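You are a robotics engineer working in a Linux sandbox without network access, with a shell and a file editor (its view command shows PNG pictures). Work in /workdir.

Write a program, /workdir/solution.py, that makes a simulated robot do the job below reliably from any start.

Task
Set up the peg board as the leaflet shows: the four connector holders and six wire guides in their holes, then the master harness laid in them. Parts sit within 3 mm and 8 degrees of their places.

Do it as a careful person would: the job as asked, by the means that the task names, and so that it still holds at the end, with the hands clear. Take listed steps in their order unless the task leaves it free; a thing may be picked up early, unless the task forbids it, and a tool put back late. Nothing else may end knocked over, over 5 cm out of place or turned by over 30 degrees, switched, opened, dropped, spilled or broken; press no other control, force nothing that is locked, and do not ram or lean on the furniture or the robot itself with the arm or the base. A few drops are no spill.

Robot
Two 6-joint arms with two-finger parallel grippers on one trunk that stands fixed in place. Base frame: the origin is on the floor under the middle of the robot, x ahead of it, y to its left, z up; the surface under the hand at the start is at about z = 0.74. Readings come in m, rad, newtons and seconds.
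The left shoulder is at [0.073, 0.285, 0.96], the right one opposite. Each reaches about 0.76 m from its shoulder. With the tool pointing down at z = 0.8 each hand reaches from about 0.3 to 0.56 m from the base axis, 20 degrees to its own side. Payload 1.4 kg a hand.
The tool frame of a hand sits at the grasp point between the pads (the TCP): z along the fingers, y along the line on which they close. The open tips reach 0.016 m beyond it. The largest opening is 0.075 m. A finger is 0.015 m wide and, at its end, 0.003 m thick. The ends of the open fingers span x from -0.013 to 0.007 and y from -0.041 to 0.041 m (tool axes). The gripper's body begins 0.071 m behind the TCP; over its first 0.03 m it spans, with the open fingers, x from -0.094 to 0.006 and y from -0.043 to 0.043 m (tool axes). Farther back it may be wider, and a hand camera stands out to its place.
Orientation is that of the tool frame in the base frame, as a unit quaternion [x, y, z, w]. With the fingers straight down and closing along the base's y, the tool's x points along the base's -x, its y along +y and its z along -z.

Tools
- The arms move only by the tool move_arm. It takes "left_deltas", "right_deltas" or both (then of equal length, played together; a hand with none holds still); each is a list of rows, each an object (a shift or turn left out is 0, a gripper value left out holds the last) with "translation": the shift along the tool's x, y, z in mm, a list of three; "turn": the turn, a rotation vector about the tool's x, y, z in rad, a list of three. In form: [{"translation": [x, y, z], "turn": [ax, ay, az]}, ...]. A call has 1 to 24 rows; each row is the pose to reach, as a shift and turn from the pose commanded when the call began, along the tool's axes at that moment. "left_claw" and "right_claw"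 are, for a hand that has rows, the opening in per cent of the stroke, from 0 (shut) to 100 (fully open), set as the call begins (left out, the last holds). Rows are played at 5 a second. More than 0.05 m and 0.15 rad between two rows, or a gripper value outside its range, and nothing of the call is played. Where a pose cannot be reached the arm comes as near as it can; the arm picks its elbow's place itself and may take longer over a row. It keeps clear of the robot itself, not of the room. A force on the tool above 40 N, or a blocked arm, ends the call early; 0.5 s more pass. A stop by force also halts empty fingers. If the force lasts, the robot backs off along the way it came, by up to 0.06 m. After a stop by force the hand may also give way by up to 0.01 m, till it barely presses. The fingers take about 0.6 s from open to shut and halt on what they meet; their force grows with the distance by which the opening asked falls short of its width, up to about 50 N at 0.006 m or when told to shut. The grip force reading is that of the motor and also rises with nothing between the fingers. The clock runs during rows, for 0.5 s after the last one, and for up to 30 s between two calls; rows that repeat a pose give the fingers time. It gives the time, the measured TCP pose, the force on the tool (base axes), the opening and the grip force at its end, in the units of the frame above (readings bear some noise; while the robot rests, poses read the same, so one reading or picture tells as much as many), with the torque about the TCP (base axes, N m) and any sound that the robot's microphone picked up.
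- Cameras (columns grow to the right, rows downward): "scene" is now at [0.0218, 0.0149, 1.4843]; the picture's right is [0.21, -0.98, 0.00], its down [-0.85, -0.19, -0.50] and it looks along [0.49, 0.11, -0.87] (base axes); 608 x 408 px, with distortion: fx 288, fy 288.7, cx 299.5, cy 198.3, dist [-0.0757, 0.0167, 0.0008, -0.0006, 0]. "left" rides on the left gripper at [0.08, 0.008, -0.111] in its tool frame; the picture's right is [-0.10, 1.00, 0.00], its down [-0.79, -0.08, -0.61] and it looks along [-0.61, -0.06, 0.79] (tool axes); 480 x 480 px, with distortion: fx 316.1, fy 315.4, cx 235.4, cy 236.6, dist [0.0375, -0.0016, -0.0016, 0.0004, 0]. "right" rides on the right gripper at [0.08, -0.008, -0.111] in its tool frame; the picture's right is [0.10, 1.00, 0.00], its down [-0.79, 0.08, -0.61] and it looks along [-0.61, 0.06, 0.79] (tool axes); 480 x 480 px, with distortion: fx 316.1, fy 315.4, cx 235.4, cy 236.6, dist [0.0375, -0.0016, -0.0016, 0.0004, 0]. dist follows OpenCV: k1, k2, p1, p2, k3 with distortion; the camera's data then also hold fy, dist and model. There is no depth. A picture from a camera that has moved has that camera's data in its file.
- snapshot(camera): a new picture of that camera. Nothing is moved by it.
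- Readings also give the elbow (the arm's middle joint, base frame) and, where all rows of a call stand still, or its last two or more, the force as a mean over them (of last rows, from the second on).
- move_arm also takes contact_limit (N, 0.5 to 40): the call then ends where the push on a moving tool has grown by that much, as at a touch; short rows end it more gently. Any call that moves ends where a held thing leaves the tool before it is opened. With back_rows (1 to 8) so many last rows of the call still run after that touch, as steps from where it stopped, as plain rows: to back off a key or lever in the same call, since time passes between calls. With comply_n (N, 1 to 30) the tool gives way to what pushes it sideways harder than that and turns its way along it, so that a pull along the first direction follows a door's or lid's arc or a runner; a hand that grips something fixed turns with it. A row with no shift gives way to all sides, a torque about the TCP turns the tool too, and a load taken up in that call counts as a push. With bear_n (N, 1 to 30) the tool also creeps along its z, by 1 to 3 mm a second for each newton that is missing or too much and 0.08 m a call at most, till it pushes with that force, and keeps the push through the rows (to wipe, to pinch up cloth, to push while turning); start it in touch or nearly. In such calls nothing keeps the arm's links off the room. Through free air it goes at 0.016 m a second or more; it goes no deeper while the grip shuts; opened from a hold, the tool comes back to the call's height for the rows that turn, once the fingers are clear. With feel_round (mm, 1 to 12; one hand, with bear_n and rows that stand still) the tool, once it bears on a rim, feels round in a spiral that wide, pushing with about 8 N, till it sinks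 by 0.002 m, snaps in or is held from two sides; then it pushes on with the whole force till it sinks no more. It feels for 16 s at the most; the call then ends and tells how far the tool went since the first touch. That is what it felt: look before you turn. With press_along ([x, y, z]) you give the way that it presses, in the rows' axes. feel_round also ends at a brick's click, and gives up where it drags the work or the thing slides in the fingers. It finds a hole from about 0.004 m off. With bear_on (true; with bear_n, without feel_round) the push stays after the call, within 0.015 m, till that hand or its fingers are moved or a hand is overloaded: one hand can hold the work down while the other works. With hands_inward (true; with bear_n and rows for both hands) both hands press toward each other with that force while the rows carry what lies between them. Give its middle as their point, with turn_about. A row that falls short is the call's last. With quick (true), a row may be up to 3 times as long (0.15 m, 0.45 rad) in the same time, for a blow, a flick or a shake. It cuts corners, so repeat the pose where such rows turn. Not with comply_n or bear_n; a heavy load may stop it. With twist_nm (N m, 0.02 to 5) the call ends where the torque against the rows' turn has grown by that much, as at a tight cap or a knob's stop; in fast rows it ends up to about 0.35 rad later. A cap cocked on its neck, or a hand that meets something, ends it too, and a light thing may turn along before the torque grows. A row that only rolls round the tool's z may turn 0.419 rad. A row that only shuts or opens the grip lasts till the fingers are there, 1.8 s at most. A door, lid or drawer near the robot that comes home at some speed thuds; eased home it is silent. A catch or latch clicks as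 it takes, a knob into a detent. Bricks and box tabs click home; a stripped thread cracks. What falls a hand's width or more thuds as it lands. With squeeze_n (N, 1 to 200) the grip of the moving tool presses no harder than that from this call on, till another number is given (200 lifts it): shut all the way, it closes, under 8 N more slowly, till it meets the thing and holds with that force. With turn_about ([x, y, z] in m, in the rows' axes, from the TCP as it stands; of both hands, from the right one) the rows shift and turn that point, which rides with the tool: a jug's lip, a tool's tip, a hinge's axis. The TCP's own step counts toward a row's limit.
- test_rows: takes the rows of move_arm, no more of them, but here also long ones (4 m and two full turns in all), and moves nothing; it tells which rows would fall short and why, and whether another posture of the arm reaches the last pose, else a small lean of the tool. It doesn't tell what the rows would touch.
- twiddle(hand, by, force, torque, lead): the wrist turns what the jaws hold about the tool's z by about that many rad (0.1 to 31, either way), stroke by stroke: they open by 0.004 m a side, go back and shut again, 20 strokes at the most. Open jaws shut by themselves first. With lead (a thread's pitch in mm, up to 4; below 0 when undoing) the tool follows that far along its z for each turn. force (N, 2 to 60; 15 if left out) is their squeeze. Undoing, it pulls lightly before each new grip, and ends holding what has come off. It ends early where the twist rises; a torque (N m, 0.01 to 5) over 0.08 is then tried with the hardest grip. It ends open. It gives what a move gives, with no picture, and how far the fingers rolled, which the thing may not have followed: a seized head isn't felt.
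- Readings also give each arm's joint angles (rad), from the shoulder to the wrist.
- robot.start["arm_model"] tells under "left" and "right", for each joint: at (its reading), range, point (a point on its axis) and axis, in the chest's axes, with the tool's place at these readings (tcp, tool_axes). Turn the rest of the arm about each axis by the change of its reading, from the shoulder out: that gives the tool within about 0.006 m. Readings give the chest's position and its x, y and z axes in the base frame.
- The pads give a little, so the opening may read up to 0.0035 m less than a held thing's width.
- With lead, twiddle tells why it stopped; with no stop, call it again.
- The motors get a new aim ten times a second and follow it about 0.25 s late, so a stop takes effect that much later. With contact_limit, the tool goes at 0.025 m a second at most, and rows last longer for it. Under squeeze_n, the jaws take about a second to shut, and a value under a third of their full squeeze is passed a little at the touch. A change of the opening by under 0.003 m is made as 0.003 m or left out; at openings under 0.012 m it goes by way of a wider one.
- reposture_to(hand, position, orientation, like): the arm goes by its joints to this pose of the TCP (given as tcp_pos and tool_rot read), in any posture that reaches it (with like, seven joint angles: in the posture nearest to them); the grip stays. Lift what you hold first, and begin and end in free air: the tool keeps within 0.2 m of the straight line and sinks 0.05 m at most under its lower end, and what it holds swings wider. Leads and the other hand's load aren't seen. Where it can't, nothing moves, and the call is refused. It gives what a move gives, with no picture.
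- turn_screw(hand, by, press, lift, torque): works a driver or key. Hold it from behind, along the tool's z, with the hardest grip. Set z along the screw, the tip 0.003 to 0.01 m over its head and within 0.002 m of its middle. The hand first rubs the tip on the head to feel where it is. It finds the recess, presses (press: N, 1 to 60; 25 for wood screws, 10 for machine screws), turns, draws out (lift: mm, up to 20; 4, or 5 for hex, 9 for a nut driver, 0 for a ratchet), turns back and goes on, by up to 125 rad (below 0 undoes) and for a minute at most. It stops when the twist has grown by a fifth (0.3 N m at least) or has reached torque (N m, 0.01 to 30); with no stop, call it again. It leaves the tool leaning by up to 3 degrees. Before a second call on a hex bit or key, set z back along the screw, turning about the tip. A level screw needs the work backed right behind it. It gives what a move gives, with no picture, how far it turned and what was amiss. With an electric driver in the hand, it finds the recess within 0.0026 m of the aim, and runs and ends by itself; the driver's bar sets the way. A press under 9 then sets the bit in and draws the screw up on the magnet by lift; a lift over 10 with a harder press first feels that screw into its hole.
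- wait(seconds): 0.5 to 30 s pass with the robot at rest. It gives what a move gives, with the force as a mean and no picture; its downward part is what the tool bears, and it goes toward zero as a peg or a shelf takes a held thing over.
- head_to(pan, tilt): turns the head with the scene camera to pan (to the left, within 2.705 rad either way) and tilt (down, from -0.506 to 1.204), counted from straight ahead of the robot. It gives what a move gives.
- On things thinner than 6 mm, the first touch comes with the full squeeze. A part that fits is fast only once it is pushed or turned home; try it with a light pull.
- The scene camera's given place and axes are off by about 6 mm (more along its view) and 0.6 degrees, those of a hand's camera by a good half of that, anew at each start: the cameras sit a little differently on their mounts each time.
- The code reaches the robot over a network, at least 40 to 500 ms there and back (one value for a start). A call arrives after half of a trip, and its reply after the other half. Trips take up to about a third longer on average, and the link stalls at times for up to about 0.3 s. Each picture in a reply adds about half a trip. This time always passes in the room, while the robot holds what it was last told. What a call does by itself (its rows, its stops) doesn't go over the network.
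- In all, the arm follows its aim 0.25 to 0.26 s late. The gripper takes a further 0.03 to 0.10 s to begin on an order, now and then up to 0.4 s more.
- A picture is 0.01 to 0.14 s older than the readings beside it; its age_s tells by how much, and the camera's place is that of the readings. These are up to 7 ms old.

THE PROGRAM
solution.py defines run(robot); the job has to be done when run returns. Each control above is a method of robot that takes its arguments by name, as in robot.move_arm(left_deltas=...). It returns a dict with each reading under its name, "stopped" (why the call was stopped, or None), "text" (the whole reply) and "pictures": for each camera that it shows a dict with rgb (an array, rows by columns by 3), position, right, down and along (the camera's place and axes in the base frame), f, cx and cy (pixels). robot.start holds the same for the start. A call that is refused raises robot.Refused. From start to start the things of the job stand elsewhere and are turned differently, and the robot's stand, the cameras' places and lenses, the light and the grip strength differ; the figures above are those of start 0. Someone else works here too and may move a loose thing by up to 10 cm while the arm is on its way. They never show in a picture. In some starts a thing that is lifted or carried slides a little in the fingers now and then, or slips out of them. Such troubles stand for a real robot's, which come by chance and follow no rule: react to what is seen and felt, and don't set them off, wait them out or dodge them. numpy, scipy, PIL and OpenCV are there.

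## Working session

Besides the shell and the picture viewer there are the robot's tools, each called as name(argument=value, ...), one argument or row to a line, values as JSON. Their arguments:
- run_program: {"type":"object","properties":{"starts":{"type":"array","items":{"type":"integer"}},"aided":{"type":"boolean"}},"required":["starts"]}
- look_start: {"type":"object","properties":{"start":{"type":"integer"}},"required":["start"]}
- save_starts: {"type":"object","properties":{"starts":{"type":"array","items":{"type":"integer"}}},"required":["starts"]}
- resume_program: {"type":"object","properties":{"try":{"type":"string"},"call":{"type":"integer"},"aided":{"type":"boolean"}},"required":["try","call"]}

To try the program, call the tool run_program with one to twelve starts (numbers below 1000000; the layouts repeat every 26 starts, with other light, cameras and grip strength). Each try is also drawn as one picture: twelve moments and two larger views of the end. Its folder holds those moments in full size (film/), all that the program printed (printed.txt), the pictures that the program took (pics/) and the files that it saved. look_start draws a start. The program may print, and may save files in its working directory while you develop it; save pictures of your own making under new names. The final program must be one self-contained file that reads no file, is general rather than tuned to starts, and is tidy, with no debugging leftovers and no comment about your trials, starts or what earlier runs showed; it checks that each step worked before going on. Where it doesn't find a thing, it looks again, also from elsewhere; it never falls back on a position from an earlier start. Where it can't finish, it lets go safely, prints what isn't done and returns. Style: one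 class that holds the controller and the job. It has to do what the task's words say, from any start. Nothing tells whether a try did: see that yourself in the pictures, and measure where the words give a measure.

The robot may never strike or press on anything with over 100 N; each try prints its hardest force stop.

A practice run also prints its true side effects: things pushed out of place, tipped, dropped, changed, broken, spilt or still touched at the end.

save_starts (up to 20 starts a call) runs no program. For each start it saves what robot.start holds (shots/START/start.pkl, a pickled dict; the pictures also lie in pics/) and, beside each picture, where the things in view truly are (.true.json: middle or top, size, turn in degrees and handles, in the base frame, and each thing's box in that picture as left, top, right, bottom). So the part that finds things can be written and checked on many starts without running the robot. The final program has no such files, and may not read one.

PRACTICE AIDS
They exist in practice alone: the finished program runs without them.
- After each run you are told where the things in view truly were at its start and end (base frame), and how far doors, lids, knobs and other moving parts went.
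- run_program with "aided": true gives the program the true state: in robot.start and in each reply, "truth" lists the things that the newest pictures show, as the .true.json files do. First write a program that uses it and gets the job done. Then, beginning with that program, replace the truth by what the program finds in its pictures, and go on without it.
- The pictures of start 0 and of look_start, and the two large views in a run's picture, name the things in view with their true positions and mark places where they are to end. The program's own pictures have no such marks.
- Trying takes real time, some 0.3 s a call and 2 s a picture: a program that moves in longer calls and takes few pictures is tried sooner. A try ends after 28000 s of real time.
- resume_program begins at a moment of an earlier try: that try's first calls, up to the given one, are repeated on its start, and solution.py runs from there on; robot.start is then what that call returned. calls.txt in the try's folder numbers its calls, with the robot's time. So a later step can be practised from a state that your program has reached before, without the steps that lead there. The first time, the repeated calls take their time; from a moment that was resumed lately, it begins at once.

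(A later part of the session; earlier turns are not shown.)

```bash
cd /workdir/dev; cat src/30_class.py src/31_arm.py src/32_board.py
```

```text
class Trouble(Exception):
    """A step did not work; the job looks again and plans anew."""


class PegBoardJob:
    """The controller of both arms and the job that they do."""

    def __init__(self, robot):
        self.robot = robot
        self.state = robot.start
        self.command = {hand: None for hand in HANDS}
        self.opening = {hand: FULL_OPENING for hand in HANDS}
        self.drive = {hand: np.zeros(6) for hand in HANDS}
        self.bias = {hand: LEAD_BIAS for hand in HANDS}
        self.errors = {hand: CALIBRATION_MEAN.copy() for hand in HANDS}
        self.fixes = {hand: [] for hand in HANDS}
        self.mount = {hand: camera_mount(hand) for hand in HANDS}
        self.fingertips = {}
        self.calibrated = set()
        self.least_room = 0.0008
        self.whites = {camera: [] for camera in (*HANDS, "scene")}
        self.random = np.random.default_rng(0)
        self.board = self.stand = self.leaflet = self.held = None
        self.stale, self.inspected = True, False
        kinds = [("guide" if colour == "orange" else "holder", colour) for colour, _, _ in LAYOUT] + [("harness", "master")]
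        self.things = [{"kind": kind, "colour": colour, "pose": None, "seat": None, "rough": False, "moves": 0, "failed": []}
                       for kind, colour in kinds]
        self.parts, self.harness = self.things[:-1], self.things[-1]

    # ---------------------------------------------------------------- the arms

    def call(self, control, **arguments):
        reply = getattr(self.robot, control)(**arguments)
        if "clock" in reply:
            self.state = reply
        return reply

    def joints(self, hand):
        """The joint readings, refined by the finer reading of the TCP."""
        q = np.delete(np.array(self.state[hand + "_joint angles"], float), 2)
        jacobian = arm_jacobian(hand, q)[:3]
        miss = np.array(self.state[hand + "_tcp_pos"]) - arm_chain(hand, q)[0][:3, 3]
        return q + jacobian.T @ np.linalg.solve(jacobian @ jacobian.T + 0.01 * np.eye(3), miss)

    def width(self, hand):
        return float(self.state[hand + "_width"])

    def tool_at(self, hand, q, drive=0.0):
        return calibrated_tool(hand, q, drive, self.errors[hand])

    def tool(self, hand):
        """The true pose of the tool in the world frame."""
        return self.tool_at(hand, self.joints(hand), self.drive[hand])

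    def joints_for(self, hand, tool, drive=0.0, rounds=3):
        """The joint readings at which the tool truly has these poses."""
        q = arm_joints(hand, tool)
        for _ in range(rounds):
            near = np.clip(q, JOINT_LOW + [0, 0, 0.25, 0, 0, 0], JOINT_HIGH)
            q = arm_joints(hand, tool @ invert(self.tool_at(hand, near, drive)) @ arm_chain(hand, near)[0])
        return q

    def take_command(self, hand):
        """Makes the commanded pose known by ordering the pose that the arm has; needs free air."""
        q = np.clip(self.joints(hand), JOINT_LOW + 0.01, JOINT_HIGH - 0.01)
        self.command[hand] = tool = arm_chain(hand, q)[0]
        try:
            self.call("reposture_to", hand=hand, position=tool[:3, 3].tolist(), like=np.insert(q, 2, 0.0).tolist(),
                      orientation=Rotation.from_matrix(tool[:3, :3]).as_quat().tolist())
        except self.robot.Refused:
            pass

    def play(self, hand, aims, **options):
        """Commands these joint angles, one a row; tells whether the arm was stopped or fell short."""
        poses = list(arm_chain(hand, np.clip(aims, JOINT_LOW + 0.002, JOINT_HIGH - 0.002))[0])
        path, last = [], self.command[hand]
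        for pose in poses:
            step = step_between(last, pose)
            count = int(max(np.linalg.norm(step[:3]) / 0.14, np.linalg.norm(step[3:]) / 0.047)) + 1
            path += [last @ nudge(step * (i + 1) / count) for i in range(count)]
            last = pose
        options[hand + "_claw"] = float(np.clip(100 * self.opening[hand] / FULL_OPENING, 0, 100))
        while path:
            count = min(len(path), 20)
            steps = step_between(self.command[hand], np.array(path[:count]))
            rows = [{"translation": (1000 * s[3:]).tolist(), "turn": s[:3].tolist()} for s in steps]
            before = self.joints(hand)
            reply = self.call("move_arm", **{hand + "_deltas": rows}, **options)
            self.command[hand], path = path[count - 1], path[count:]
            self.drive[hand] = np.clip(self.drive[hand] + (self.joints(hand) - before) / 0.003, -1, 1)
            if reply["stopped"] or "out of reach" in reply["text"]:
                self.command[hand] = arm_chain(hand, self.joints(hand))[0]
                return True
        return False

    def follow(self, hand, postures, rest=1, learn=False, **options):
        """Moves through postures with the command leading each joint by what its friction takes."""
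        at = self.joints(hand)
        aim, way, aims = arm_joints(hand, self.command[hand]), np.zeros(6), []
        for posture in np.array(postures, float).reshape(-1, 6):
            moving = np.abs(posture - at) > JOINT_STEP
            way, at = np.where(moving, np.sign(posture - at), way), np.where(moving, posture, at)
            friction = FRICTION_LEAD + LOAD_LEAD * np.abs(joint_loads(*arm_chain(hand, posture)))
            aim = np.where(moving, posture + way * friction + self.bias[hand], aim)
            aims.append(aim)
        stopped = self.play(hand, np.array(aims + [aim] * rest), **options)
        if learn and not stopped:
            change = 0.5 * np.clip(at - self.joints(hand), -0.01, 0.01) * np.abs(way)
            self.bias[hand] = np.clip(self.bias[hand] + change, LEAD_BIAS - 0.015, LEAD_BIAS + 0.015)
        return stopped

    @staticmethod
    def joint_path(hand, corners, pace=1.0):
        """Postures, one a row, along straight lines in joint space; they ease in and out."""
        corners = np.array(corners, float)
        dense = np.vstack([np.linspace(a, b, 20, endpoint=False) for a, b in zip(corners, corners[1:])] + [corners[-1:]])
        poses = arm_chain(hand, dense)[0]
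        steps = step_between(poses[:-1], poses[1:])
        cost = np.maximum(np.linalg.norm(steps[:, :3], axis=1) / 0.125, np.linalg.norm(steps[:, 3:], axis=1) / 0.04)
        along = np.r_[0.0, np.cumsum(cost / pace + 1e-9)]
        count = int(along[-1]) + 3
        weights = np.minimum(1.0, np.minimum(0.5 * (np.arange(count) + 1), 0.33 * (count - np.arange(count))))
        marks = np.cumsum(weights) / weights.sum() * along[-1]
        return np.array([np.interp(marks, along, column) for column in dense.T]).T

    def airspace(self, but=None):
        """The obstacles for free travel: what is known, and a layer over the bench as high as any part."""
        return self.obstacles(but) + [block(LAYER, self.board)]

    def load(self):
        """Points on the held thing, in the tool's frame."""
        return carry(self.held["in hand"], SHAPES[self.held["thing"]["kind"]]["edges"][::4, 0]) if self.held else np.zeros((0, 3))

    def room(self, hand, postures, blocks):
        """The gap between the arm, with what it holds, and these blocks at each posture."""
        postures = np.asarray(postures)
        tools, (centres, radii) = self.tool_at(hand, postures), gripper_spheres(self.width(hand))
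        return np.min([clearance(carry(tools, centres), radii, blocks), clearance(carry(tools, self.load()), 0.002, blocks + TRUNK),
                       clearance(*arm_spheres(hand, postures), blocks), trunk_gap(hand, postures)], 0)

    def travel(self, hand, goal, pace=1.0):
        """Goes to a posture through free air; tells whether there was a way."""
        start, blocks = self.joints(hand), self.airspace(self.held and self.held["thing"])
        least = min(0.015, *self.room(hand, [start, goal], blocks)) - 0.003
        routes = [[start, goal]]
        for rise in (0.04, 0.08):
            routes.append([start, *self.joints_for(hand, shifted(self.tool_at(hand, np.array([start, goal])), rise * EZ), rounds=1), goal])
        for rise in (0.12, 0.25):
            routes.append([start, *(np.array([start, goal]) - [0, rise, 0, 0, 0, 0]), goal])
        for route in (routes[0], routes[1], routes[3]):
            half = len(route) // 2
            routes.append(route[:half] + [np.r_[q[0], PARKED[1:5], q[5]] for q in (start, goal)] + route[half:])
        for route in routes:
            if joint_room(np.array(route[1:])).min() > 0:
                path = self.joint_path(hand, route, pace)
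                if self.room(hand, self.joint_path(hand, route, 0.4), blocks).min() >= least:
                    if self.follow(hand, path, rest=2):
                        raise Trouble("the %s arm was stopped on its way" % hand)
                    return True
        return False

    def park(self, hand):
        if np.abs(self.joints(hand) - PARKED).max() > 0.1:
            self.opening[hand] = FULL_OPENING
            if not self.travel(hand, PARKED):
                raise Trouble("the %s arm has no free way" % hand)

    def glide(self, hand, *goals, pace=0.008, learn=False):
        """Moves the tool along straight lines; gives the step by which it misses the last goal."""
        poses = []
        for start, goal in zip([self.tool(hand), *goals], goals):
            shift, rotation = goal[:3, 3] - start[:3, 3], step_between(start, goal)[:3]
            count = int(max(np.linalg.norm(shift) / pace, np.linalg.norm(rotation) / 0.05)) + 2
            shares = np.linspace(0, 1, count + 1)[1:, None]
            poses += list(frame(start[:3, 3] + shares * shift, start[:3, :3] @ turn(shares * rotation)))
        postures = self.joints_for(hand, np.array(poses), self.drive[hand])
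        if joint_room(postures).min() < -0.03:
            raise Trouble("the %s arm cannot reach there" % hand)
        if self.follow(hand, postures, learn=learn):
            raise Trouble("the %s arm was stopped" % hand)
        return step_between(goals[-1], self.tool(hand))

    def settle(self, hand, goal, tolerance, lever=0.03, pace=0.008):
        """Glides to a pose in free air and takes up what the joints' friction leaves over."""
        for _ in range(3):
            if np.linalg.norm(self.glide(hand, goal, pace=pace, learn=True) * np.repeat([lever, 1.0], 3)) < tolerance:
                break

    def hover(self, hand, tool, rise):
        """Goes through free air to a place straight above this pose of the tool."""
        if not self.travel(hand, self.joints_for(hand, shifted(tool, rise * EZ))):
            raise Trouble("the %s arm has no free way" % hand)
        self.take_command(hand)

    def withdraw(self, hand, rise=None):
        """Lifts the hand, with what it holds, by this much or else as far as free travel needs."""
        tool = self.tool(hand)
        if rise is None:
            rise = FREE_HEIGHT - carry(tool, np.vstack([gripper_spheres(self.width(hand))[0], self.load()]))[:, 2].min()
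        if rise > 0.004:
            goals = np.array([shifted(tool, min(0.04, 0.7 * rise) * (EZ if self.held else way_out(tool))), shifted(tool, rise * EZ)])
            if joint_room(self.joints_for(hand, goals)).min() > -0.02:
                self.glide(hand, *goals, pace=0.01)
            else:
                q = self.joints(hand)
                self.follow(hand, np.linspace(q, q - np.eye(6)[1] * rise / abs(arm_jacobian(hand, q)[2, 1]), 10))

    def set_opening(self, hand, opening):
        self.opening[hand] = opening
        self.play(hand, [arm_joints(hand, self.command[hand])] * 4)

    def relax(self, hand):
        """Takes all push off the tool."""
        self.play(hand, [self.joints(hand) + self.bias[hand]] * 2)

    # ---------------------------------------------------------------- pictures and calibration

    def look(self, camera):
        """A new picture with the camera's pose in the world frame; the board's holes correct that pose."""
        view = dict(self.call("snapshot", camera=camera)["pictures"][camera])
        left, _, right = np.linalg.svd(np.array([view["right"], view["down"], view["along"]], float).T)
        view.update(camera=camera, pose=frame(view["position"], left @ right), fixed=False)
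        view["holes"] = self.dark_spots(view)
        if camera in HANDS:
            q = arm_joints(camera, view["pose"] @ invert(camera_mount(camera)))
            view.update(q=q, drive=self.drive[camera].copy(), width=self.width(camera))
            view["pose"] = self.tool_at(camera, q, view["drive"]) @ self.mount[camera]
        if self.board is not None:
            self.fix_on_board(view)
        if camera in HANDS:
            view["tool"] = view["pose"] @ invert(self.mount[camera])
        if view["fixed"] and view["found"].sum() >= 12:
            between = pixels_of(view, carry(self.board, HOLE_GRID[view["found"]] + [0.018, 0.018, 0.0]))
            self.whites[camera].append(np.median(sample(view["rgb"], between[None])[0], 0))
        view["maps"] = colour_maps(view["rgb"], np.median(self.whites[camera] or [np.full(3, 200.0)], 0))
        return view

    @staticmethod
    def dark_spots(view):
        """Centres of the small black spots on a light ground."""
        near = view["camera"] in HANDS
        grey = view["rgb"].max(2).astype(np.float32)
        size = 35 if near else 11
        ground = cv2.morphologyEx(cv2.GaussianBlur(grey, (0, 0), 1.0), cv2.MORPH_CLOSE, np.ones((size, size), np.uint8))
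        ratio = grey / np.maximum(ground, 1.0)
        dark, soft = (0.24, 0.32) if near else (0.5, 0.7)
        count, labels, boxes, _ = cv2.connectedComponentsWithStats(((ratio < dark) & (ground > 45)).astype(np.uint8))
        spots = []
        for label in range(1, count):
            x, y, w, h, area = boxes[label]
            if not (8 if near else 2) <= area <= 900 or min(x, y, grey.shape[1] - x - w, grey.shape[0] - y - h) < 3:
                continue
            window = np.s_[max(y - 5, 0):y + h + 5, max(x - 5, 0):x + w + 5]
            spot = (labels[window] == label).astype(np.uint8)
            grown = [cv2.dilate(spot, np.ones((n, n), np.uint8)) > 0 for n in (3, 5, 9)]
            if (ratio[window][grown[2] & ~grown[1]] > 0.68).mean() < 0.62:
                continue
            weight = np.clip((soft - ratio[window]) / (soft - 0.12), 0, 1) * grown[0]
            rows, columns = np.indices(spot.shape)
            spots.append([(weight * columns).sum() / weight.sum() + window[1].start,
                          (weight * rows).sum() / weight.sum() + window[0].start])
        return np.array(spots).reshape(-1, 2)

    @staticmethod
    def fit_camera(view, pose, points, spread, gates):
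        """Refines a camera pose on dark spots at known points; gives it with the matches and their information."""
        tree, start, fit = cKDTree(view["holes"]), pose, None
        for gate in gates:
            local = carry(invert(pose), points)
            distance, nearest = tree.query(project(view, local))
            found = (distance < gate) & (local[:, 2] > 0.05)
            if found.sum() < 3:
                return None
            for _ in range(3):
                trials = pose @ nudge(np.vstack([np.zeros(6), 1e-5 * np.eye(6)]))
                pixels = project(view, carry(invert(trials), points[found])).reshape(7, -1)
                miss = view["holes"][nearest[found]].ravel() - pixels[0]
                slope = (pixels[1:] - pixels[0]) / 1e-5
                weighted = slope / (0.2 ** 2 * (1 + (miss / (0.3 * gate)) ** 2))
                information = weighted @ slope.T
                pull = step_between(pose, start) / spread ** 2
                pose = pose @ nudge(np.linalg.solve(information + np.diag(spread ** -2.0), weighted @ miss + pull))
            fit = {"pose": pose, "found": found, "information": information}
        return fit

    def fix_on_board(self, view):
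        """Corrects a view's pose by the board's holes, and lets the arm's calibration learn from it."""
        if len(view["holes"]) < 4:
            return
        camera, points = view["camera"], carry(self.board, HOLE_GRID)
        known = camera in HANDS and len(self.fixes[camera]) >= 4
        if known:
            fit = self.fit_camera(view, view["pose"], points, np.r_[[0.012] * 3, [0.004] * 3], (10, 4, 1.5, 1.0))
        else:
            span = np.radians(np.arange(-8, 8.1, 1.0) if camera in HANDS else np.arange(-2, 2.1, 0.5))
            trials = view["pose"] @ frame(rotation=turn(list(itertools.product(span, span, span[::2]))))
            distance = cKDTree(view["holes"]).query(project(view, carry(invert(trials), points)))[0]
            order = np.argsort(-np.exp(-distance ** 2 / (50 if camera in HANDS else 8)).sum(1))[:60:4]
            spread = np.r_[[0.1] * 3, [0.03] * 3] if camera in HANDS else np.r_[[0.02] * 3, [0.012] * 3]
            gates = (10, 5, 2.5, 1.2) if camera in HANDS else (5, 2.5, 1.5)
            fits = [f for f in (self.fit_camera(view, trials[i], points, spread, gates) for i in order) if f]
            fits = [f for f in fits if np.linalg.norm(f["pose"][:3, 3] - view["pose"][:3, 3]) < 0.038]
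            fit = max(fits, key=lambda f: f["found"].sum(), default=None)
        if fit is None or fit["found"].sum() < (5 if known else 12):
            return
        view.update(pose=fit["pose"], fixed=True, found=fit["found"])
        if camera in HANDS:
            noise = np.linalg.inv(fit["information"] + np.eye(6)) + np.diag(np.r_[[0.0015] * 3, [0.0004] * 3] ** 2)
            self.fixes[camera].append((view["q"], view["drive"], fit["pose"], np.linalg.cholesky(np.linalg.inv(noise)).T))
            self.calibrate(camera)

    def calibrate(self, hand):
        """Fits the arm's errors to all the camera poses that the board has given, and to its fingertips."""
        q, drive, poses, weights = (np.array(column) for column in zip(*self.fixes[hand][:10], *self.fixes[hand][10:][-60:]))
        errors, count = self.errors[hand], len(CALIBRATION_MEAN)
        for _ in range(4 if len(q) < 6 else 1):
            trials = errors + np.vstack([np.zeros(count), 1e-6 * np.eye(count)])
            mounts = calibrated_mount(hand, trials)
            steps = step_between(poses, calibrated_tool(hand, q, drive, trials[:, None]) @ mounts[:, None])
            miss = (weights @ steps[..., None]).reshape(count + 1, -1)
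            trust = np.repeat(1 / (1 + (miss[0].reshape(-1, 6) ** 2).mean(1) / 9), 6) ** (len(q) >= 6)
            if hand in self.fingertips:
                lens, pixels = self.fingertips[hand]
                off = (project(lens, carry(invert(mounts), OPEN_FINGERTIPS)) - pixels).reshape(-1, 4) / 0.4
                miss, trust = np.hstack([miss, off]), np.r_[trust, np.ones(4)]
            slope = (miss[1:] - miss[0]) / 1e-6
            pull = (errors - CALIBRATION_MEAN) / CALIBRATION_SPREAD ** 2
            normal = slope * trust @ slope.T + np.diag(CALIBRATION_SPREAD ** -2.0)
            errors = errors - np.linalg.solve(normal, slope * trust @ miss[0] + pull)
        self.errors[hand], self.mount[hand] = errors, calibrated_mount(hand, errors)

    def find_fingertips(self, hand, views):
        """Finds the open fingers' tips, which stand still in these views while the board behind them moves."""
        grey = np.percentile([view["rgb"].mean(2) for view in views], 80, axis=0)
        expected, tips = project(views[0], carry(invert(self.mount[hand]), OPEN_FINGERTIPS)), []
        for x, y in np.round(expected).astype(int) - 24:
            window = grey[y:y + 54, x:x + 48]
            light, dark = np.median(window[:10]), np.percentile(window[-16:], 15)
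            share = np.clip((light - window) / max(light - dark, 1.0), 0, 1)
            labels = cv2.connectedComponents((share > 0.55).astype(np.uint8))[1]
            finger = labels == np.bincount(labels[-1], minlength=2)[1:].argmax() + 1
            share *= cv2.dilate(finger.astype(np.uint8), np.ones((3, 3), np.uint8))
            widths = share.sum(1)
            top = int(np.argmax(widths > 2.5))
            if top > 0:
                tips.append([x + np.average(np.arange(48), weights=share[top:top + 2].sum(0)),
                             y + top - (widths[top] - 2.5) / (widths[top] - widths[top - 1])])
        if len(tips) == 2 and np.abs(tips - expected).max() < 14 and np.ptp(tips - expected, axis=0).max() < 7:
            self.fingertips[hand] = views[0], np.array(tips)
            self.calibrate(hand)

    @staticmethod
    def match_lattice(points, lattice, pitch, tolerance):
        """The level pose of a lattice of holes that explains most of these points, and how many."""
        if len(points) < 4:
            return None, 0
        tree, best = cKDTree(points[:, :2]), (None, 0)
        for i, j in sorted(tree.query_pairs(1.08 * pitch)):
            edge = points[j] - points[i]
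            if np.linalg.norm(edge) < 0.92 * pitch:
                continue
            for quarter in (0, 1):
                rotation = about(2, (np.arctan2(edge[1], edge[0]) + quarter * np.pi / 2 + np.pi / 2) % np.pi - np.pi / 2)
                poses = frame(points[i] - lattice @ rotation.T, rotation)
                distance = tree.query(carry(poses, lattice)[..., :2])[0]
                score = np.exp(-(distance / (2 * tolerance)) ** 2).sum(1)
                if score.max() > best[1]:
                    best = poses[score.argmax()], score.max()
        pose, found = best[0], np.zeros(1, bool)
        for gate in (3, 2, 1) if pose is not None else ():
            distance, nearest = tree.query(carry(pose, lattice)[:, :2])
            found = distance < gate * tolerance
            if found.sum() < 3:
                return None, 0
            pose = level_fit(lattice[found], points[nearest[found]])
        return pose, int(found.sum())

    def find_board(self):
        """Finds the board in the scene camera's picture; that fixes the world frame."""
        for pan, tilt in ((-0.15, 1.05), (0.2, 1.15), (-0.5, 0.95)):
            self.call("head_to", pan=pan, tilt=tilt)
            self.call("wait", seconds=0.5)
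            view = self.look("scene")
            if len(view["holes"]) >= 20:
                pose, count = self.match_lattice(points_at_height(view, view["holes"], BOARD_Z), HOLE_GRID, PITCH, 0.007)
                if count >= 27:
                    self.board = pose
                    return
        raise Trouble("the peg board was not found")

    def use(self, hand):
        """Gets the other arm out of the way, and calibrates this one on the board if that is still to do."""
        self.park(HANDS[hand == HANDS[0]])
        if hand in self.calibrated:
            return
        targets = carry(self.board, box((-0.03,), (-0.1, 0.0, 0.1), (0.0,)))
        azimuth, elevation, distance, roll = box(np.radians(np.arange(-150, 151, 30)), np.radians([32, 50, 68, 82]),
                                                 (0.22, 0.29, 0.36), (-0.45, 0.0, 0.45)).T
        postures, tools = self.vantages(hand, self.viewpoint(hand, targets[:, None], distance, azimuth, elevation, roll=roll), 0.019)
        counts = np.array([self.would_see(hand, tool, carry(self.board, HOLE_GRID), []).sum() for tool in tools])
        postures, counts = postures[counts >= 16], counts[counts >= 16]
        chosen = list(postures[np.argsort(np.abs(postures - np.median(postures, 0)).sum(1) - 0.1 * counts)[:1]])
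        while 0 < len(chosen) < 9:
            chosen.append(postures[np.linalg.norm((postures[:, None] - chosen) * JOINT_WEIGHT, axis=2).min(1).argmax()])
        views = self.tour(hand, chosen[:1]) + self.tour(hand, chosen[1:])
        if sum(view["fixed"] for view in views) < 4:
            raise Trouble("the %s hand's camera did not find the board" % hand)
        self.calibrated.add(hand)
        self.find_fingertips(hand, views)

    def viewpoint(self, hand, target, distance, azimuth, elevation, aim=(0.0, -0.3), roll=0.0):
        """Tool poses whose camera sees the target from these directions, at the picture's place aim."""
        azimuth, elevation, roll = np.broadcast_arrays(azimuth, elevation, roll)
        along = np.stack([np.cos(azimuth) * np.cos(elevation), np.sin(azimuth) * np.cos(elevation), -np.sin(elevation)], -1)
        right = np.stack([-np.sin(azimuth), np.cos(azimuth), 0 * azimuth], -1)
        sight = np.stack([right, np.cross(along, right), along], -1) @ about(2, roll + 0.1 * SIDE[hand])
        rotation = sight @ about(0, np.arctan(aim[1])) @ about(1, -np.arctan(aim[0]))
        return frame(target - np.asarray(distance)[..., None] * along, rotation) @ invert(self.mount[hand])

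    def vantages(self, hand, tools, gap=0.008):
        """Those of these tool poses that the arm can take in free air, with their postures."""
        tools = tools.reshape(-1, 4, 4)
        postures = self.joints_for(hand, tools, rounds=1)
        keep = np.flatnonzero(joint_room(postures) > 0.1)
        keep = keep[self.room(hand, postures[keep], self.airspace()) > gap]
        return postures[keep], tools[keep]

    def would_see(self, hand, tool, points, screens):
        """Which points the hand's camera would see from this pose of the tool."""
        view = dict(self.robot.start["pictures"][hand], pose=tool @ self.mount[hand], tool=tool, width=self.width(hand))
        return in_sight(view, points, screens, 15)

    def tour(self, hand, postures):
        """Takes a picture at each of these postures, the nearest first."""
        postures, views = list(postures), []
        while postures:
            posture = postures.pop(np.abs((np.array(postures) - self.joints(hand)) * JOINT_WEIGHT).max(1).argmin())
            if self.travel(hand, posture):
                views.append(self.look(hand))
        return views
```

```bash
cd /workdir/dev; cat src/33_scene.py src/34_plan.py
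```

```text
    # ---------------------------------------------------------------- where things are

    def fixtures(self):
        """The blocks of the bench, the leaflet and the stand."""
        blocks = [block(corners, self.board) for corners in FURNITURE]
        return blocks + [block(corners, pose) for corners, pose in ((LEAFLET, self.leaflet), (STAND, self.stand)) if pose is not None]

    def obstacles(self, but=None):
        things = [thing for thing in self.things if thing is not but and thing["pose"] is not None]
        return self.fixtures() + [b for thing in things for b in blocks_of(thing["kind"], thing["pose"])]

    def screens(self, near=None, but=None):
        """The convex pieces that may hide something: board, leaflet and stand, and the parts near this place."""
        planes = [block_planes(*block(FURNITURE[1], self.board))]
        planes += [block_planes(*block(corners, pose)) for corners, pose in ((LEAFLET, self.leaflet), (STAND, self.stand)) if pose is not None]
        for part in self.parts if near is not None else ():
            if part is not but and part["pose"] is not None and np.linalg.norm(part["pose"][:3, 3] - near) < (0.3 if but is self.harness else 0.11):
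                planes += planes_of(SHAPES[part["kind"]], part["pose"])
        return planes

    def find_stand(self, view):
        """Finds the wooden stand as a rectangle of its colour."""
        cell = 0.004
        xs, ys = np.arange(-0.2, 0.5, cell), np.arange(-0.64, 0.64, cell)
        top = box(xs, ys, (-0.001,))
        wood = match(view, "wood", pixels_of(view, carry(self.board, top))).reshape(len(xs), -1).astype(np.float32)
        span, best = np.arange(-46, 47) * cell, (0.3, None)
        for yaw in np.radians(np.arange(0, 180, 1.5)):
            outside = (np.abs(box(span, span, (0.0,)) @ about(2, yaw))[:, :2] - STAND[-1, :2]).max(1).reshape(len(span), -1)
            kernel = np.clip(-outside / cell, -1, 1) * (np.abs(outside) < 0.016)
            score = cv2.filter2D(wood, -1, kernel / np.abs(kernel).sum(), borderType=cv2.BORDER_CONSTANT)
            if score.max() > best[0]:
                best = score.max(), self.board @ frame(top[score.argmax()] * [1, 1, 0], about(2, yaw))
        self.stand = best[1]

    def refine_stand(self, views):
        """Sets the stand's pose right by its holes as the hand cameras see them."""
        seen = [points_at_height(view, view["holes"], BOARD_Z - 0.001) for view in views if len(view["holes"])]
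        for gate in (0.014, 0.006, 0.004) if seen and self.stand is not None else ():
            points = np.vstack(seen)
            distance, nearest = cKDTree(carry(self.stand, STAND_HOLES)).query(points)
            if len(set(nearest[distance < gate])) >= 4:
                self.stand = level_fit(STAND_HOLES[nearest[distance < gate]], points[distance < gate])

    def find_leaflet(self, view):
        """Finds the leaflet by the border between its paper and the bench."""
        half = LEAFLET[-1, 1] - 0.008
        rim = [((y, 0.0), (0.0, 1.0)) for y in np.linspace(-0.19, 0.19, 14)]
        rim += [((side * half, z), (-side, 0.0)) for side in (1, -1) for z in np.linspace(0.02, 0.11, 5)]
        inner, outer = (np.array([[0.0, *(np.array(at) + depth * np.array(way))] for at, way in rim]) for depth in (0.006, -0.008))
        best, score = np.array([0.3, 0.0, 0.0]), 0.0
        for span, counts in (((0.19, 0.4, 0.6), (49, 41, 25)), ((0.012, 0.024, 0.06), (9, 17, 13))):
            trials = best + box(*(np.linspace(-s, s, n) for s, n in zip(span, counts)))
            poses = self.board @ frame(trials * [1, 1, 0], about(2, trials[:, 2])) @ LEAFLET_LEAN
            scores = sum(sign * match(view, "paper", pixels_of(view, carry(poses, points))).mean(1) for sign, points in ((1, inner), (-1, outer)))
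            best, score = trials[scores > scores.max() - 0.02].mean(0) if counts[0] < 10 else trials[scores.argmax()], scores.max()
        self.leaflet = self.board @ frame(best * [1, 1, 0], about(2, best[2])) @ LEAFLET_LEAN if score > 0.9 else None

    def mark_known(self, view, but=None):
        """Marks in a view, for each colour, where the parts and connectors that are already found lie."""
        for colour in (*COLOURS, "black"):
            canvas = np.zeros(view["rgb"].shape[:2], np.uint8)
            for part in self.parts:
                if part is not but and part["pose"] is not None and part["colour"] == colour:
                    paint(canvas, view, pieces_of(SHAPES[part["kind"]], part["pose"]), 255)
            if self.harness is not but and self.harness["pose"] is not None and colour in CONNECTORS:
                paint(canvas, view, pieces_of(CONNECTORS[colour], self.harness["pose"]), 255)
            view["maps"]["known " + colour] = canvas

    def spots(self, view, colour, height=BENCH_Z + 0.025, known=COLOURS):
        """Places on the bench where a view shows a patch of this colour that nothing explains, the largest first."""
        near = view["camera"] in HANDS
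        grow, blur = (13, 13) if near else (5, 3)
        mask = view["maps"][colour] > 182
        for name in known:
            mask &= cv2.dilate(view["maps"]["known " + name], np.ones((grow, grow), np.uint8)) == 0
        mask = cv2.morphologyEx(mask.astype(np.uint8), cv2.MORPH_OPEN, np.ones((4, 4) if near else (2, 2), np.uint8))
        if not len(rows):
            return []
        points = points_at_height(view, np.c_[columns, rows], height)
        local = carry(invert(self.board), points)
        mask[rows, columns] = (local[:, 0] > -0.192) & (local[:, 0] < 0.48) & (np.abs(local[:, 1]) < 0.62)
        density = cv2.GaussianBlur(mask.astype(np.float32), (0, 0), blur)
        peaks = (density > 0.17) & (density >= cv2.dilate(density, np.ones((2 * blur + 1,) * 2, np.uint8)))
        if not peaks.any():
            return []
        points = points_at_height(view, np.argwhere(peaks)[np.argsort(-density[peaks]), ::-1], height)
        tall = [block_planes(*b) for b in self.fixtures() if b[0][2, 3] + b[1][2] > BOARD_Z + 0.03]
        close = np.linalg.norm(points - view["pose"][:3, 3], axis=1) < (0.45 if near else 2)
        return list(points[close & ~crosses(tall, points, view["pose"][:3, 3])])

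    def find_harness(self, view):
        """Finds the harness, on the bench or on the board, by the pattern of its coloured connectors."""
        best = 2.2, None
        middles = {colour: shape["middle"] for colour, shape in CONNECTORS.items()}
        line = np.vstack([np.linspace(piece[:12].mean(0), piece[12:].mean(0), 10) for piece in CABLES["pieces"]])
        for height in (BENCH_Z, BOARD_Z + BODY):
            spots = {colour: self.spots(view, colour, height + 0.01, ()) for colour in CONNECTORS}
            for first, second in itertools.combinations(CONNECTORS, 2):
                for pair in itertools.product(spots[first], spots[second]):
                    pose = level_fit(np.array([middles[first], middles[second]]), np.array(pair))
                    gaps = {c: np.linalg.norm(np.array(spots[c]) - carry(pose, [middles[c]]), axis=1) for c in CONNECTORS if spots[c]}
                    found = [c for c in gaps if gaps[c].min() < 0.018]
                    if len(found) >= 2:
                        pose = level_fit(np.array([middles[c] for c in found]), np.array([spots[c][gaps[c].argmin()] for c in found]))
                        pose[2, 3] = height
                        cable = match(view, "black", pixels_of(view, carry(pose, line))).mean()
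                        score = sum(np.exp(-(gaps[c].min() / 0.02) ** 2) for c in found) + cable
                        best = max(best, (score, pose), key=lambda entry: entry[0])
        return best[1]

    def survey(self, spots, wanted=3.0, hands=HANDS):
        """Takes pictures of these places from several directions with the hand cameras."""
        spots, views = np.array(spots), []
        probes = (spots[:, None] + box((-0.02, 0.02), (-0.02, 0.02), (0.0,))).reshape(-1, 3)
        azimuth, elevation, distance = box(np.radians(np.arange(0, 360, 30) + self.random.uniform(0, 30)), np.radians([32, 52, 74]), (0.19, 0.26)).T
        need, had = np.full(len(spots), wanted), np.zeros((1, len(spots), 3))
        screens = self.screens()
        for hand in hands:
            if need.max() < 0.7:
                break
            self.use(hand)
            postures, tools = self.vantages(hand, self.viewpoint(hand, spots[:, None], distance, azimuth, elevation))
            seen = np.reshape([self.would_see(hand, tool, probes, screens) for tool in tools], (-1, len(spots), 4)).all(2)
            sight = (tools @ self.mount[hand])[:, None, :3, 3] - spots
            worth, chosen = seen * np.clip((0.36 - np.linalg.norm(sight, axis=2)) / 0.12, 0, 1), []
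            while len(postures):
                closest = np.arccos(np.clip((unit(sight)[:, None] * had).sum(3).max(1), -1, 1))
                gains = np.minimum(worth * np.minimum(closest / 0.7, 1), need)
                best = gains.sum(1).argmax()
                if gains[best].sum() < 0.4:
                    break
                need, had = need - gains[best], np.vstack([had, [unit(sight[best]) * (gains[best, :, None] > 0.3)]])
                chosen.append(postures[best])
            views += self.tour(hand, chosen)
        return views

    def views_of(self, place, views):
        """The nearest of these views that show this place."""
        probes = place + box((-0.012, 0.012), (-0.012, 0.012), (0.005,))
        ranked = sorted((np.linalg.norm(view["pose"][:3, 3] - place), k) for k, view in enumerate(views)
                        if in_sight(view, probes, self.screens(), 12).sum() >= 3)
        return [views[k] for distance, k in ranked[:6] if distance < 0.4]

    def identify(self, part, spot, views):
        """Finds this part near a spot; gives its pose, the share of its outline that fits, and its lead over other sides."""
        kind, colour, views = part["kind"], part["colour"], self.views_of(spot, views)
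        attitudes, screens = ATTITUDES[kind], self.screens()
        for view in views:
            self.mark_known(view, part)
        if len(views) < 2:
            return None, 0.0, 0.0
        poses, scores = match_silhouettes(kind, colour, np.vstack([attitudes[:24:2], attitudes[24::7]]), spot, 11, views, screens)
        if scores.max() < 25 * len(views):
            return None, 0.0, 0.0
        centre = middle(kind, poses[scores.argmax()])
        poses, scores = match_silhouettes(kind, colour, attitudes, centre, 5, views, screens)
        screens, fits = self.screens(centre, part), []
        while len(fits) < 5 or len(fits) < 14 and max(fit[1] for fit in fits) < 0.72:
            start = poses[scores.argmax() if fits else scores[:len(YAWS)].argmax()]
            scores[poses[:, :3, 2] @ start[:3, 2] > 0.9] = -1e7
            fits.append(fit_outline([(SHAPES[kind], colour)], start, views, screens, frame(centre), FREE_SPREAD, (9, 7, 5, 3, 2)))
        best = None, 0.0, 0.0
        for pose, _, _ in sorted(fits, key=lambda fit: -fit[1] - 0.1 * (tilt(fit[0]) < 0.15))[:5]:
            best = max(best, self.fit_sides(part, pose, views), key=lambda fit: fit[1])
            if best[1] > 0.76:
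                break
        return best

    def fit_sides(self, part, pose, views):
        """Tries a part's pose in each quarter turn about its peg; gives the best pose, its share and its lead."""
        kind, shape, rated = part["kind"], SHAPES[part["kind"]], []
        centre, upright = middle(kind, pose), tilt(pose) < 0.1
        screens, spread = self.screens(centre, part), FREE_SPREAD * np.r_[[1e-5 if upright else 1.0] * 2, np.ones(4)]
        pose = (levelled(kind, pose) if upright else pose) @ frame(shape["middle"])
        for quarter in range(4 if kind == "holder" else 2):
            start = pose @ frame(rotation=about(2, quarter * np.pi / 2)) @ frame(-shape["middle"])
            fitted, share, turned = fit_outline([(shape, part["colour"])], start, views, screens, frame(centre), spread, (5, 3, 2, 2))
            rated.append((share + crease_contrast(shape, fitted, turned, screens), share, fitted))
        rated.sort(key=lambda entry: -entry[0])
        return rated[0][2], rated[0][1], rated[0][0] - rated[1][0]

    def refit(self, thing, start, views, axes, spread, reaches=(7, 5, 3, 2, 2)):
        """Fits a thing's outline to these views, beginning at start; gives its pose and the share that fits."""
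        if thing is self.harness:
            local = carry(invert(self.board), start[None, :3, 3])[0]
            items = [(CABLES, "black")] if np.abs(local[:2]).max() < 0.1 else []
            items += [(shape, colour) for colour, shape in CONNECTORS.items() if not items or local[2] > 0.035]
        else:
            items = [(SHAPES[thing["kind"]], thing["colour"])]
        for view in views:
            self.mark_known(view, thing)
        return fit_outline(items, start, views, self.screens(start[:3, 3], thing), axes, np.array(spread), reaches)[:2]

    def note(self, thing, pose):
        """Notes a thing's pose, or that it is unknown, and whether that is one of its places on the leaflet."""
        thing.update(pose=pose, seat=None)
        for seat, goal in self.goals(thing).items() if pose is not None else ():
            for like in likenesses(thing["kind"], goal):
                step = step_between(like, pose)
                if np.linalg.norm(step[3:]) < 0.0026 and np.linalg.norm(step[:3]) < (0.025 if thing is self.harness else 0.11):
                    thing.update(pose=pose if thing is self.harness else like, seat=seat)

    def find_parts(self, scene):
        """Finds the parts whose poses are unknown, by their colours in the scene and then from close by."""
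        views, sweep = [], carry(self.board, box(np.arange(-0.15, 0.32, 0.11), np.arange(-0.55, 0.56, 0.11), (0.0,)))
        for least_share, least_lead in ((0.68, 0.1), (0.6, 0.06), (0.5, 0.03), (0.45, 0.0)):
            missing = [part for part in self.parts if part["pose"] is None]
            spots = [spot for colour in COLOURS if any(part["colour"] == colour for part in missing)
                     for spot in self.leads(colour, [scene] + views)]
            if missing and least_lead == 0.03:
                views += self.survey(sweep, 0.8)
            if spots:
                views += self.survey(spots)
                self.refine_stand(views)
            for part in missing:
                for spot in self.leads(part["colour"], [scene] + views):
                    pose, share, lead = self.identify(part, spot, views)
                    if share >= least_share and lead >= least_lead and self.apart(part, pose):
                        self.note(part, pose)
                        break

    def leads(self, colour, views):
        """Distinct places where these views show this colour unexplained, those of the first view first."""
        places = []
        for view in views:
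            self.mark_known(view)
            for spot in self.spots(view, colour):
                if all(np.linalg.norm(spot - place) > 0.025 for place in places):
                    places.append(spot)
        return places[:8 if colour == "orange" else 4]

    def apart(self, part, pose):
        """Whether a part at this pose would keep out of the other parts."""
        points = carry(pose, FILLINGS[part["kind"]] + SHAPES[part["kind"]]["middle"])
        return all(inside(SHAPES[other["kind"]], carry(invert(other["pose"]), points)).mean() < 0.1
                   for other in self.parts if other is not part and other["pose"] is not None)

    def measure_harness(self, start):
        """Finds the harness's exact pose, near start, with the hand cameras."""
        spots = carry(start, [shape["middle"] for shape in CONNECTORS.values()])
        on_board = np.abs(carry(invert(self.board), start[None, :3, 3])[0, :2]).max() < 0.1
        views = self.survey((spots + start[:3, 3]) / 2 if on_board else spots, 1.5, HANDS[::-1])
        fits = [self.refit(self.harness, shifted(start, rise * EZ), views, frame(start[:3, 3]), (0.1, 0.1, 0.1, 0.01, 0.01, 0.01),
                           (16, 12, 9, 7, 5, 3, 2, 2)) for rise in (0.0, 0.015, 0.03)] if views else []
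        pose, share = max(fits, key=lambda fit: fit[1], default=(None, 0.0))
        self.note(self.harness, pose if share > 0.4 else None)

    def take_stock(self):
        """Looks over the bench with the arms out of the way, and finds anew whatever is not where it was."""
        for hand in HANDS:
            self.park(hand)
        scene, stand = self.look("scene"), self.stand
        self.find_stand(scene)
        if stand is not None and self.stand is not None and np.abs(carry(stand, STAND).mean(0) - self.stand[:3, 3])[:2].max() < 0.004:
            self.stand = stand
        self.find_leaflet(scene)
        for part in self.parts:
            if part["pose"] is not None and coverage(SHAPES[part["kind"]], part["colour"], part["pose"], [scene], self.screens()) < -0.2:
                self.note(part, None)
        if self.harness["seat"] is None:
            self.harness["pose"] = self.find_harness(scene)
            self.harness["rough"] = True
        self.find_parts(scene)
        self.stale = False

    # ---------------------------------------------------------------- planning

    def seat_pose(self, seat):
        _, hole, quarter = LAYOUT[seat]
        return self.board @ frame(HOLE_GRID[HOLE_NAMES.index(hole)], about(2, quarter * np.pi / 2))

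    def goals(self, thing):
        """The free poses in which a thing is where the leaflet wants it, by the number of the seat."""
        if thing is self.harness:
            return {len(LAYOUT): self.board @ HARNESS_SEAT}
        taken = [part["seat"] for part in self.parts]
        return {seat: self.seat_pose(seat) for seat, (colour, _, _) in enumerate(LAYOUT) if colour == thing["colour"] and seat not in taken}

    def spare_holes(self, thing):
        """Poses in holes that the leaflet leaves empty."""
        quarters = range({"guide": 2, "holder": 4, "harness": 0}[thing["kind"]])
        return [self.board @ frame(HOLE_GRID[HOLE_NAMES.index(hole)], about(2, quarter * np.pi / 2))
                for hole in ("G5", "E5", "D1", "B1", "A5") for quarter in quarters]

    def resting_places(self, thing):
        """Poses in which a thing can be laid down to be taken anew: parts on the board, the harness on the bench."""
        kind, poses = thing["kind"], []
        if kind == "harness":
            places, yaws = box((0.0, 0.06), (0.31, 0.36, 0.42), (BENCH,)), 12
        else:
            places, yaws = np.array([[0.075, -0.075, 0.0], [-0.025, -0.125, 0.0], [-0.075, 0.075, 0.0]]), 8
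        for place, (tilt, side), yaw in itertools.product(places, RESTS[kind], range(yaws)):
            rotation = about(2, 2 * np.pi * yaw / yaws) @ about(1, np.radians(tilt)) @ about(2, -side * np.pi / 2)
            anchor = rotation @ (PEG_TIP[0] if 0 < tilt < 90 else SHAPES[kind]["middle"])
            poses.append(self.board @ frame(place - [*anchor[:2], lowest(kind, frame(rotation=rotation))], rotation))
        return poses

    def vacant(self, thing, poses, blocks, gap=0.002):
        """Those of these poses at which the thing has room beside the other things and above it."""
        points = SHAPES[thing["kind"]]["edges"][::3, 0]
        points = carry(np.reshape(poses, (-1, 4, 4)), points)
        points[..., 2] = np.maximum(points[..., 2], points[..., 2].min(1, keepdims=True) + (0.004 if thing is self.harness else PEG_LENGTH + 0.008))
        gaps = np.minimum(clearance(points, 0.0, blocks), clearance(points + 0.02 * EZ, 0.0, blocks))
        return [pose for pose, room in zip(poses, gaps) if room > gap]

    def grasp_costs(self, hand, kind, pose, grasps, blocks, wanted=True, slack=0.0):
        """What it costs to take, or let go of, a thing at this pose with each grasp, and the gap to open by."""
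        tools, count = pose @ grasps["pose"], len(grasps["pose"])
        costs, gaps, least = np.full(count, np.inf), np.zeros(count), self.least_room - 0.002 * slack
        keep = np.flatnonzero(wanted & (tools[:, 2, 2] < 0.1 * slack - 0.4) & (np.abs(tools[:, 2, 1]) < 0.6 + 0.1 * slack))
        keep = keep[joint_room(arm_joints(hand, tools[keep])) > -0.1]
        blocks = [b for b in blocks if clearance(pose[None, :3, 3], 0.0, [b], 1.0) < 0.45]
        near = blocks + blocks_of(kind, pose)

        def finger_room(gap, rise):
            centres, radii = gripper_spheres(grasps["width"][keep] + 2 * gap)
            return clearance(carry(shifted(tools[keep], rise * way_out(tools[keep])), centres), radii, near, 0.005)

        keep = keep[finger_room(FINGER_GAPS[-1], 0.0) > least] if len(keep) else keep
        if len(keep):
            low, high = (self.joints_for(hand, shifted(tools[keep], rise * EZ), rounds=1) for rise in (0.0, FREE_HEIGHT - lowest(kind, pose)))
            room = np.minimum(joint_room(low), joint_room(high) + 0.02) + 0.025 * slack
            free = np.min([trunk_gap(hand, low), trunk_gap(hand, high), clearance(*arm_spheres(hand, low), blocks)], 0) > 0.007 - 0.003 * slack
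            keep, room = keep[free & (room > 0.05)], room[free & (room > 0.05)]
        if len(keep):
            rooms = np.array([np.min([finger_room(gap, rise) for rise in (0.0, 0.008, 0.02, 0.04)], 0) for gap in FINGER_GAPS])
            tight = np.where(rooms > least, ((0.005 - rooms) / 0.0035) ** 2, np.inf) + [[0.0], [0.35]]
            lean = np.arccos(-tools[keep, 2, 2].clip(-1, 1))
            costs[keep] = grasps["cost"][keep] + tight.min(0) + np.maximum(1.2 - room / 0.2, 0) ** 2 + 0.6 * lean ** 2
            gaps[keep] = np.array(FINGER_GAPS)[tight.argmin(0)]
        return costs, gaps

    def holds(self, thing, stops, blocks, wanted):
        """For each hand and grasp, the least cost of it at any of these stops, and the stop's number."""
        kind, result = thing["kind"], {}
        for hand in HANDS:
            costs = [cost + self.grasp_costs(hand, kind, pose, GRASPS[kind], blocks, wanted[hand])[0] for cost, pose in stops]
            costs = np.array(costs + [np.full(len(GRASPS[kind]["pose"]), np.inf)])
            result[hand] = costs.min(0), costs.argmin(0)
        return result

    def plan(self, thing, goals, most):
        """The cost and the first move, as hand, grasp and target, of the cheapest way to a goal in so many moves at most."""
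        blocks, anything = self.obstacles(thing), dict.fromkeys(HANDS, True)
        goals = self.vacant(thing, goals, blocks, -0.001 if thing is self.harness else 0.001) if goals else []
        untried = ~np.isin(np.arange(len(GRASPS[thing["kind"]]["pose"])), thing["failed"])
        hold, firsts, best = self.holds(thing, [(0.0, thing["pose"])], blocks, dict.fromkeys(HANDS, untried)), None, (np.inf, None)
        held = {hand: np.isfinite(hold[hand][0]) for hand in HANDS}
        finish = self.holds(thing, [(0.0, goal) for goal in goals], blocks, anything if most > 1 else held)
        ending = {hand: np.isfinite(finish[hand][0]) for hand in HANDS}
        places = self.vacant(thing, self.spare_holes(thing) + self.resting_places(thing), blocks, 0.0035) if most > 1 else []
        for moves in range(1, most + 1):
            for hand in HANDS:
                total = hold[hand][0] + finish[hand][0]
                grasp = total.argmin()
                if total[grasp] < best[0]:
                    best = total[grasp], firsts[hold[hand][1][grasp]] if firsts else (hand, grasp, goals[finish[hand][1][grasp]])
            if moves == most or best[0] < 3.5 * moves or not any(grasps.any() for grasps in ending.values()):
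                break
            if moves > 1:
                hold = self.holds(thing, stops[:25], blocks, anything)
            held, reached = {hand: hold[hand][0] < hold[hand][0].min() + 3 for hand in HANDS}, []
            for pose in places:
                release = self.holds(thing, [(2.0, pose)], blocks, held)
                cost, hand, grasp = min((total.min(), hand, total.argmin()) for hand in HANDS for total in [hold[hand][0] + release[hand][0]])
                if np.isfinite(cost):
                    reached.append((cost, pose, firsts[hold[hand][1][grasp]] if firsts else (hand, grasp, pose)))
            if not reached:
                break
            reached.sort(key=lambda entry: entry[0])
            stops, firsts = [entry[:2] for entry in reached], [entry[2] for entry in reached]
            hold = self.holds(thing, stops, blocks, ending)
        return best
```

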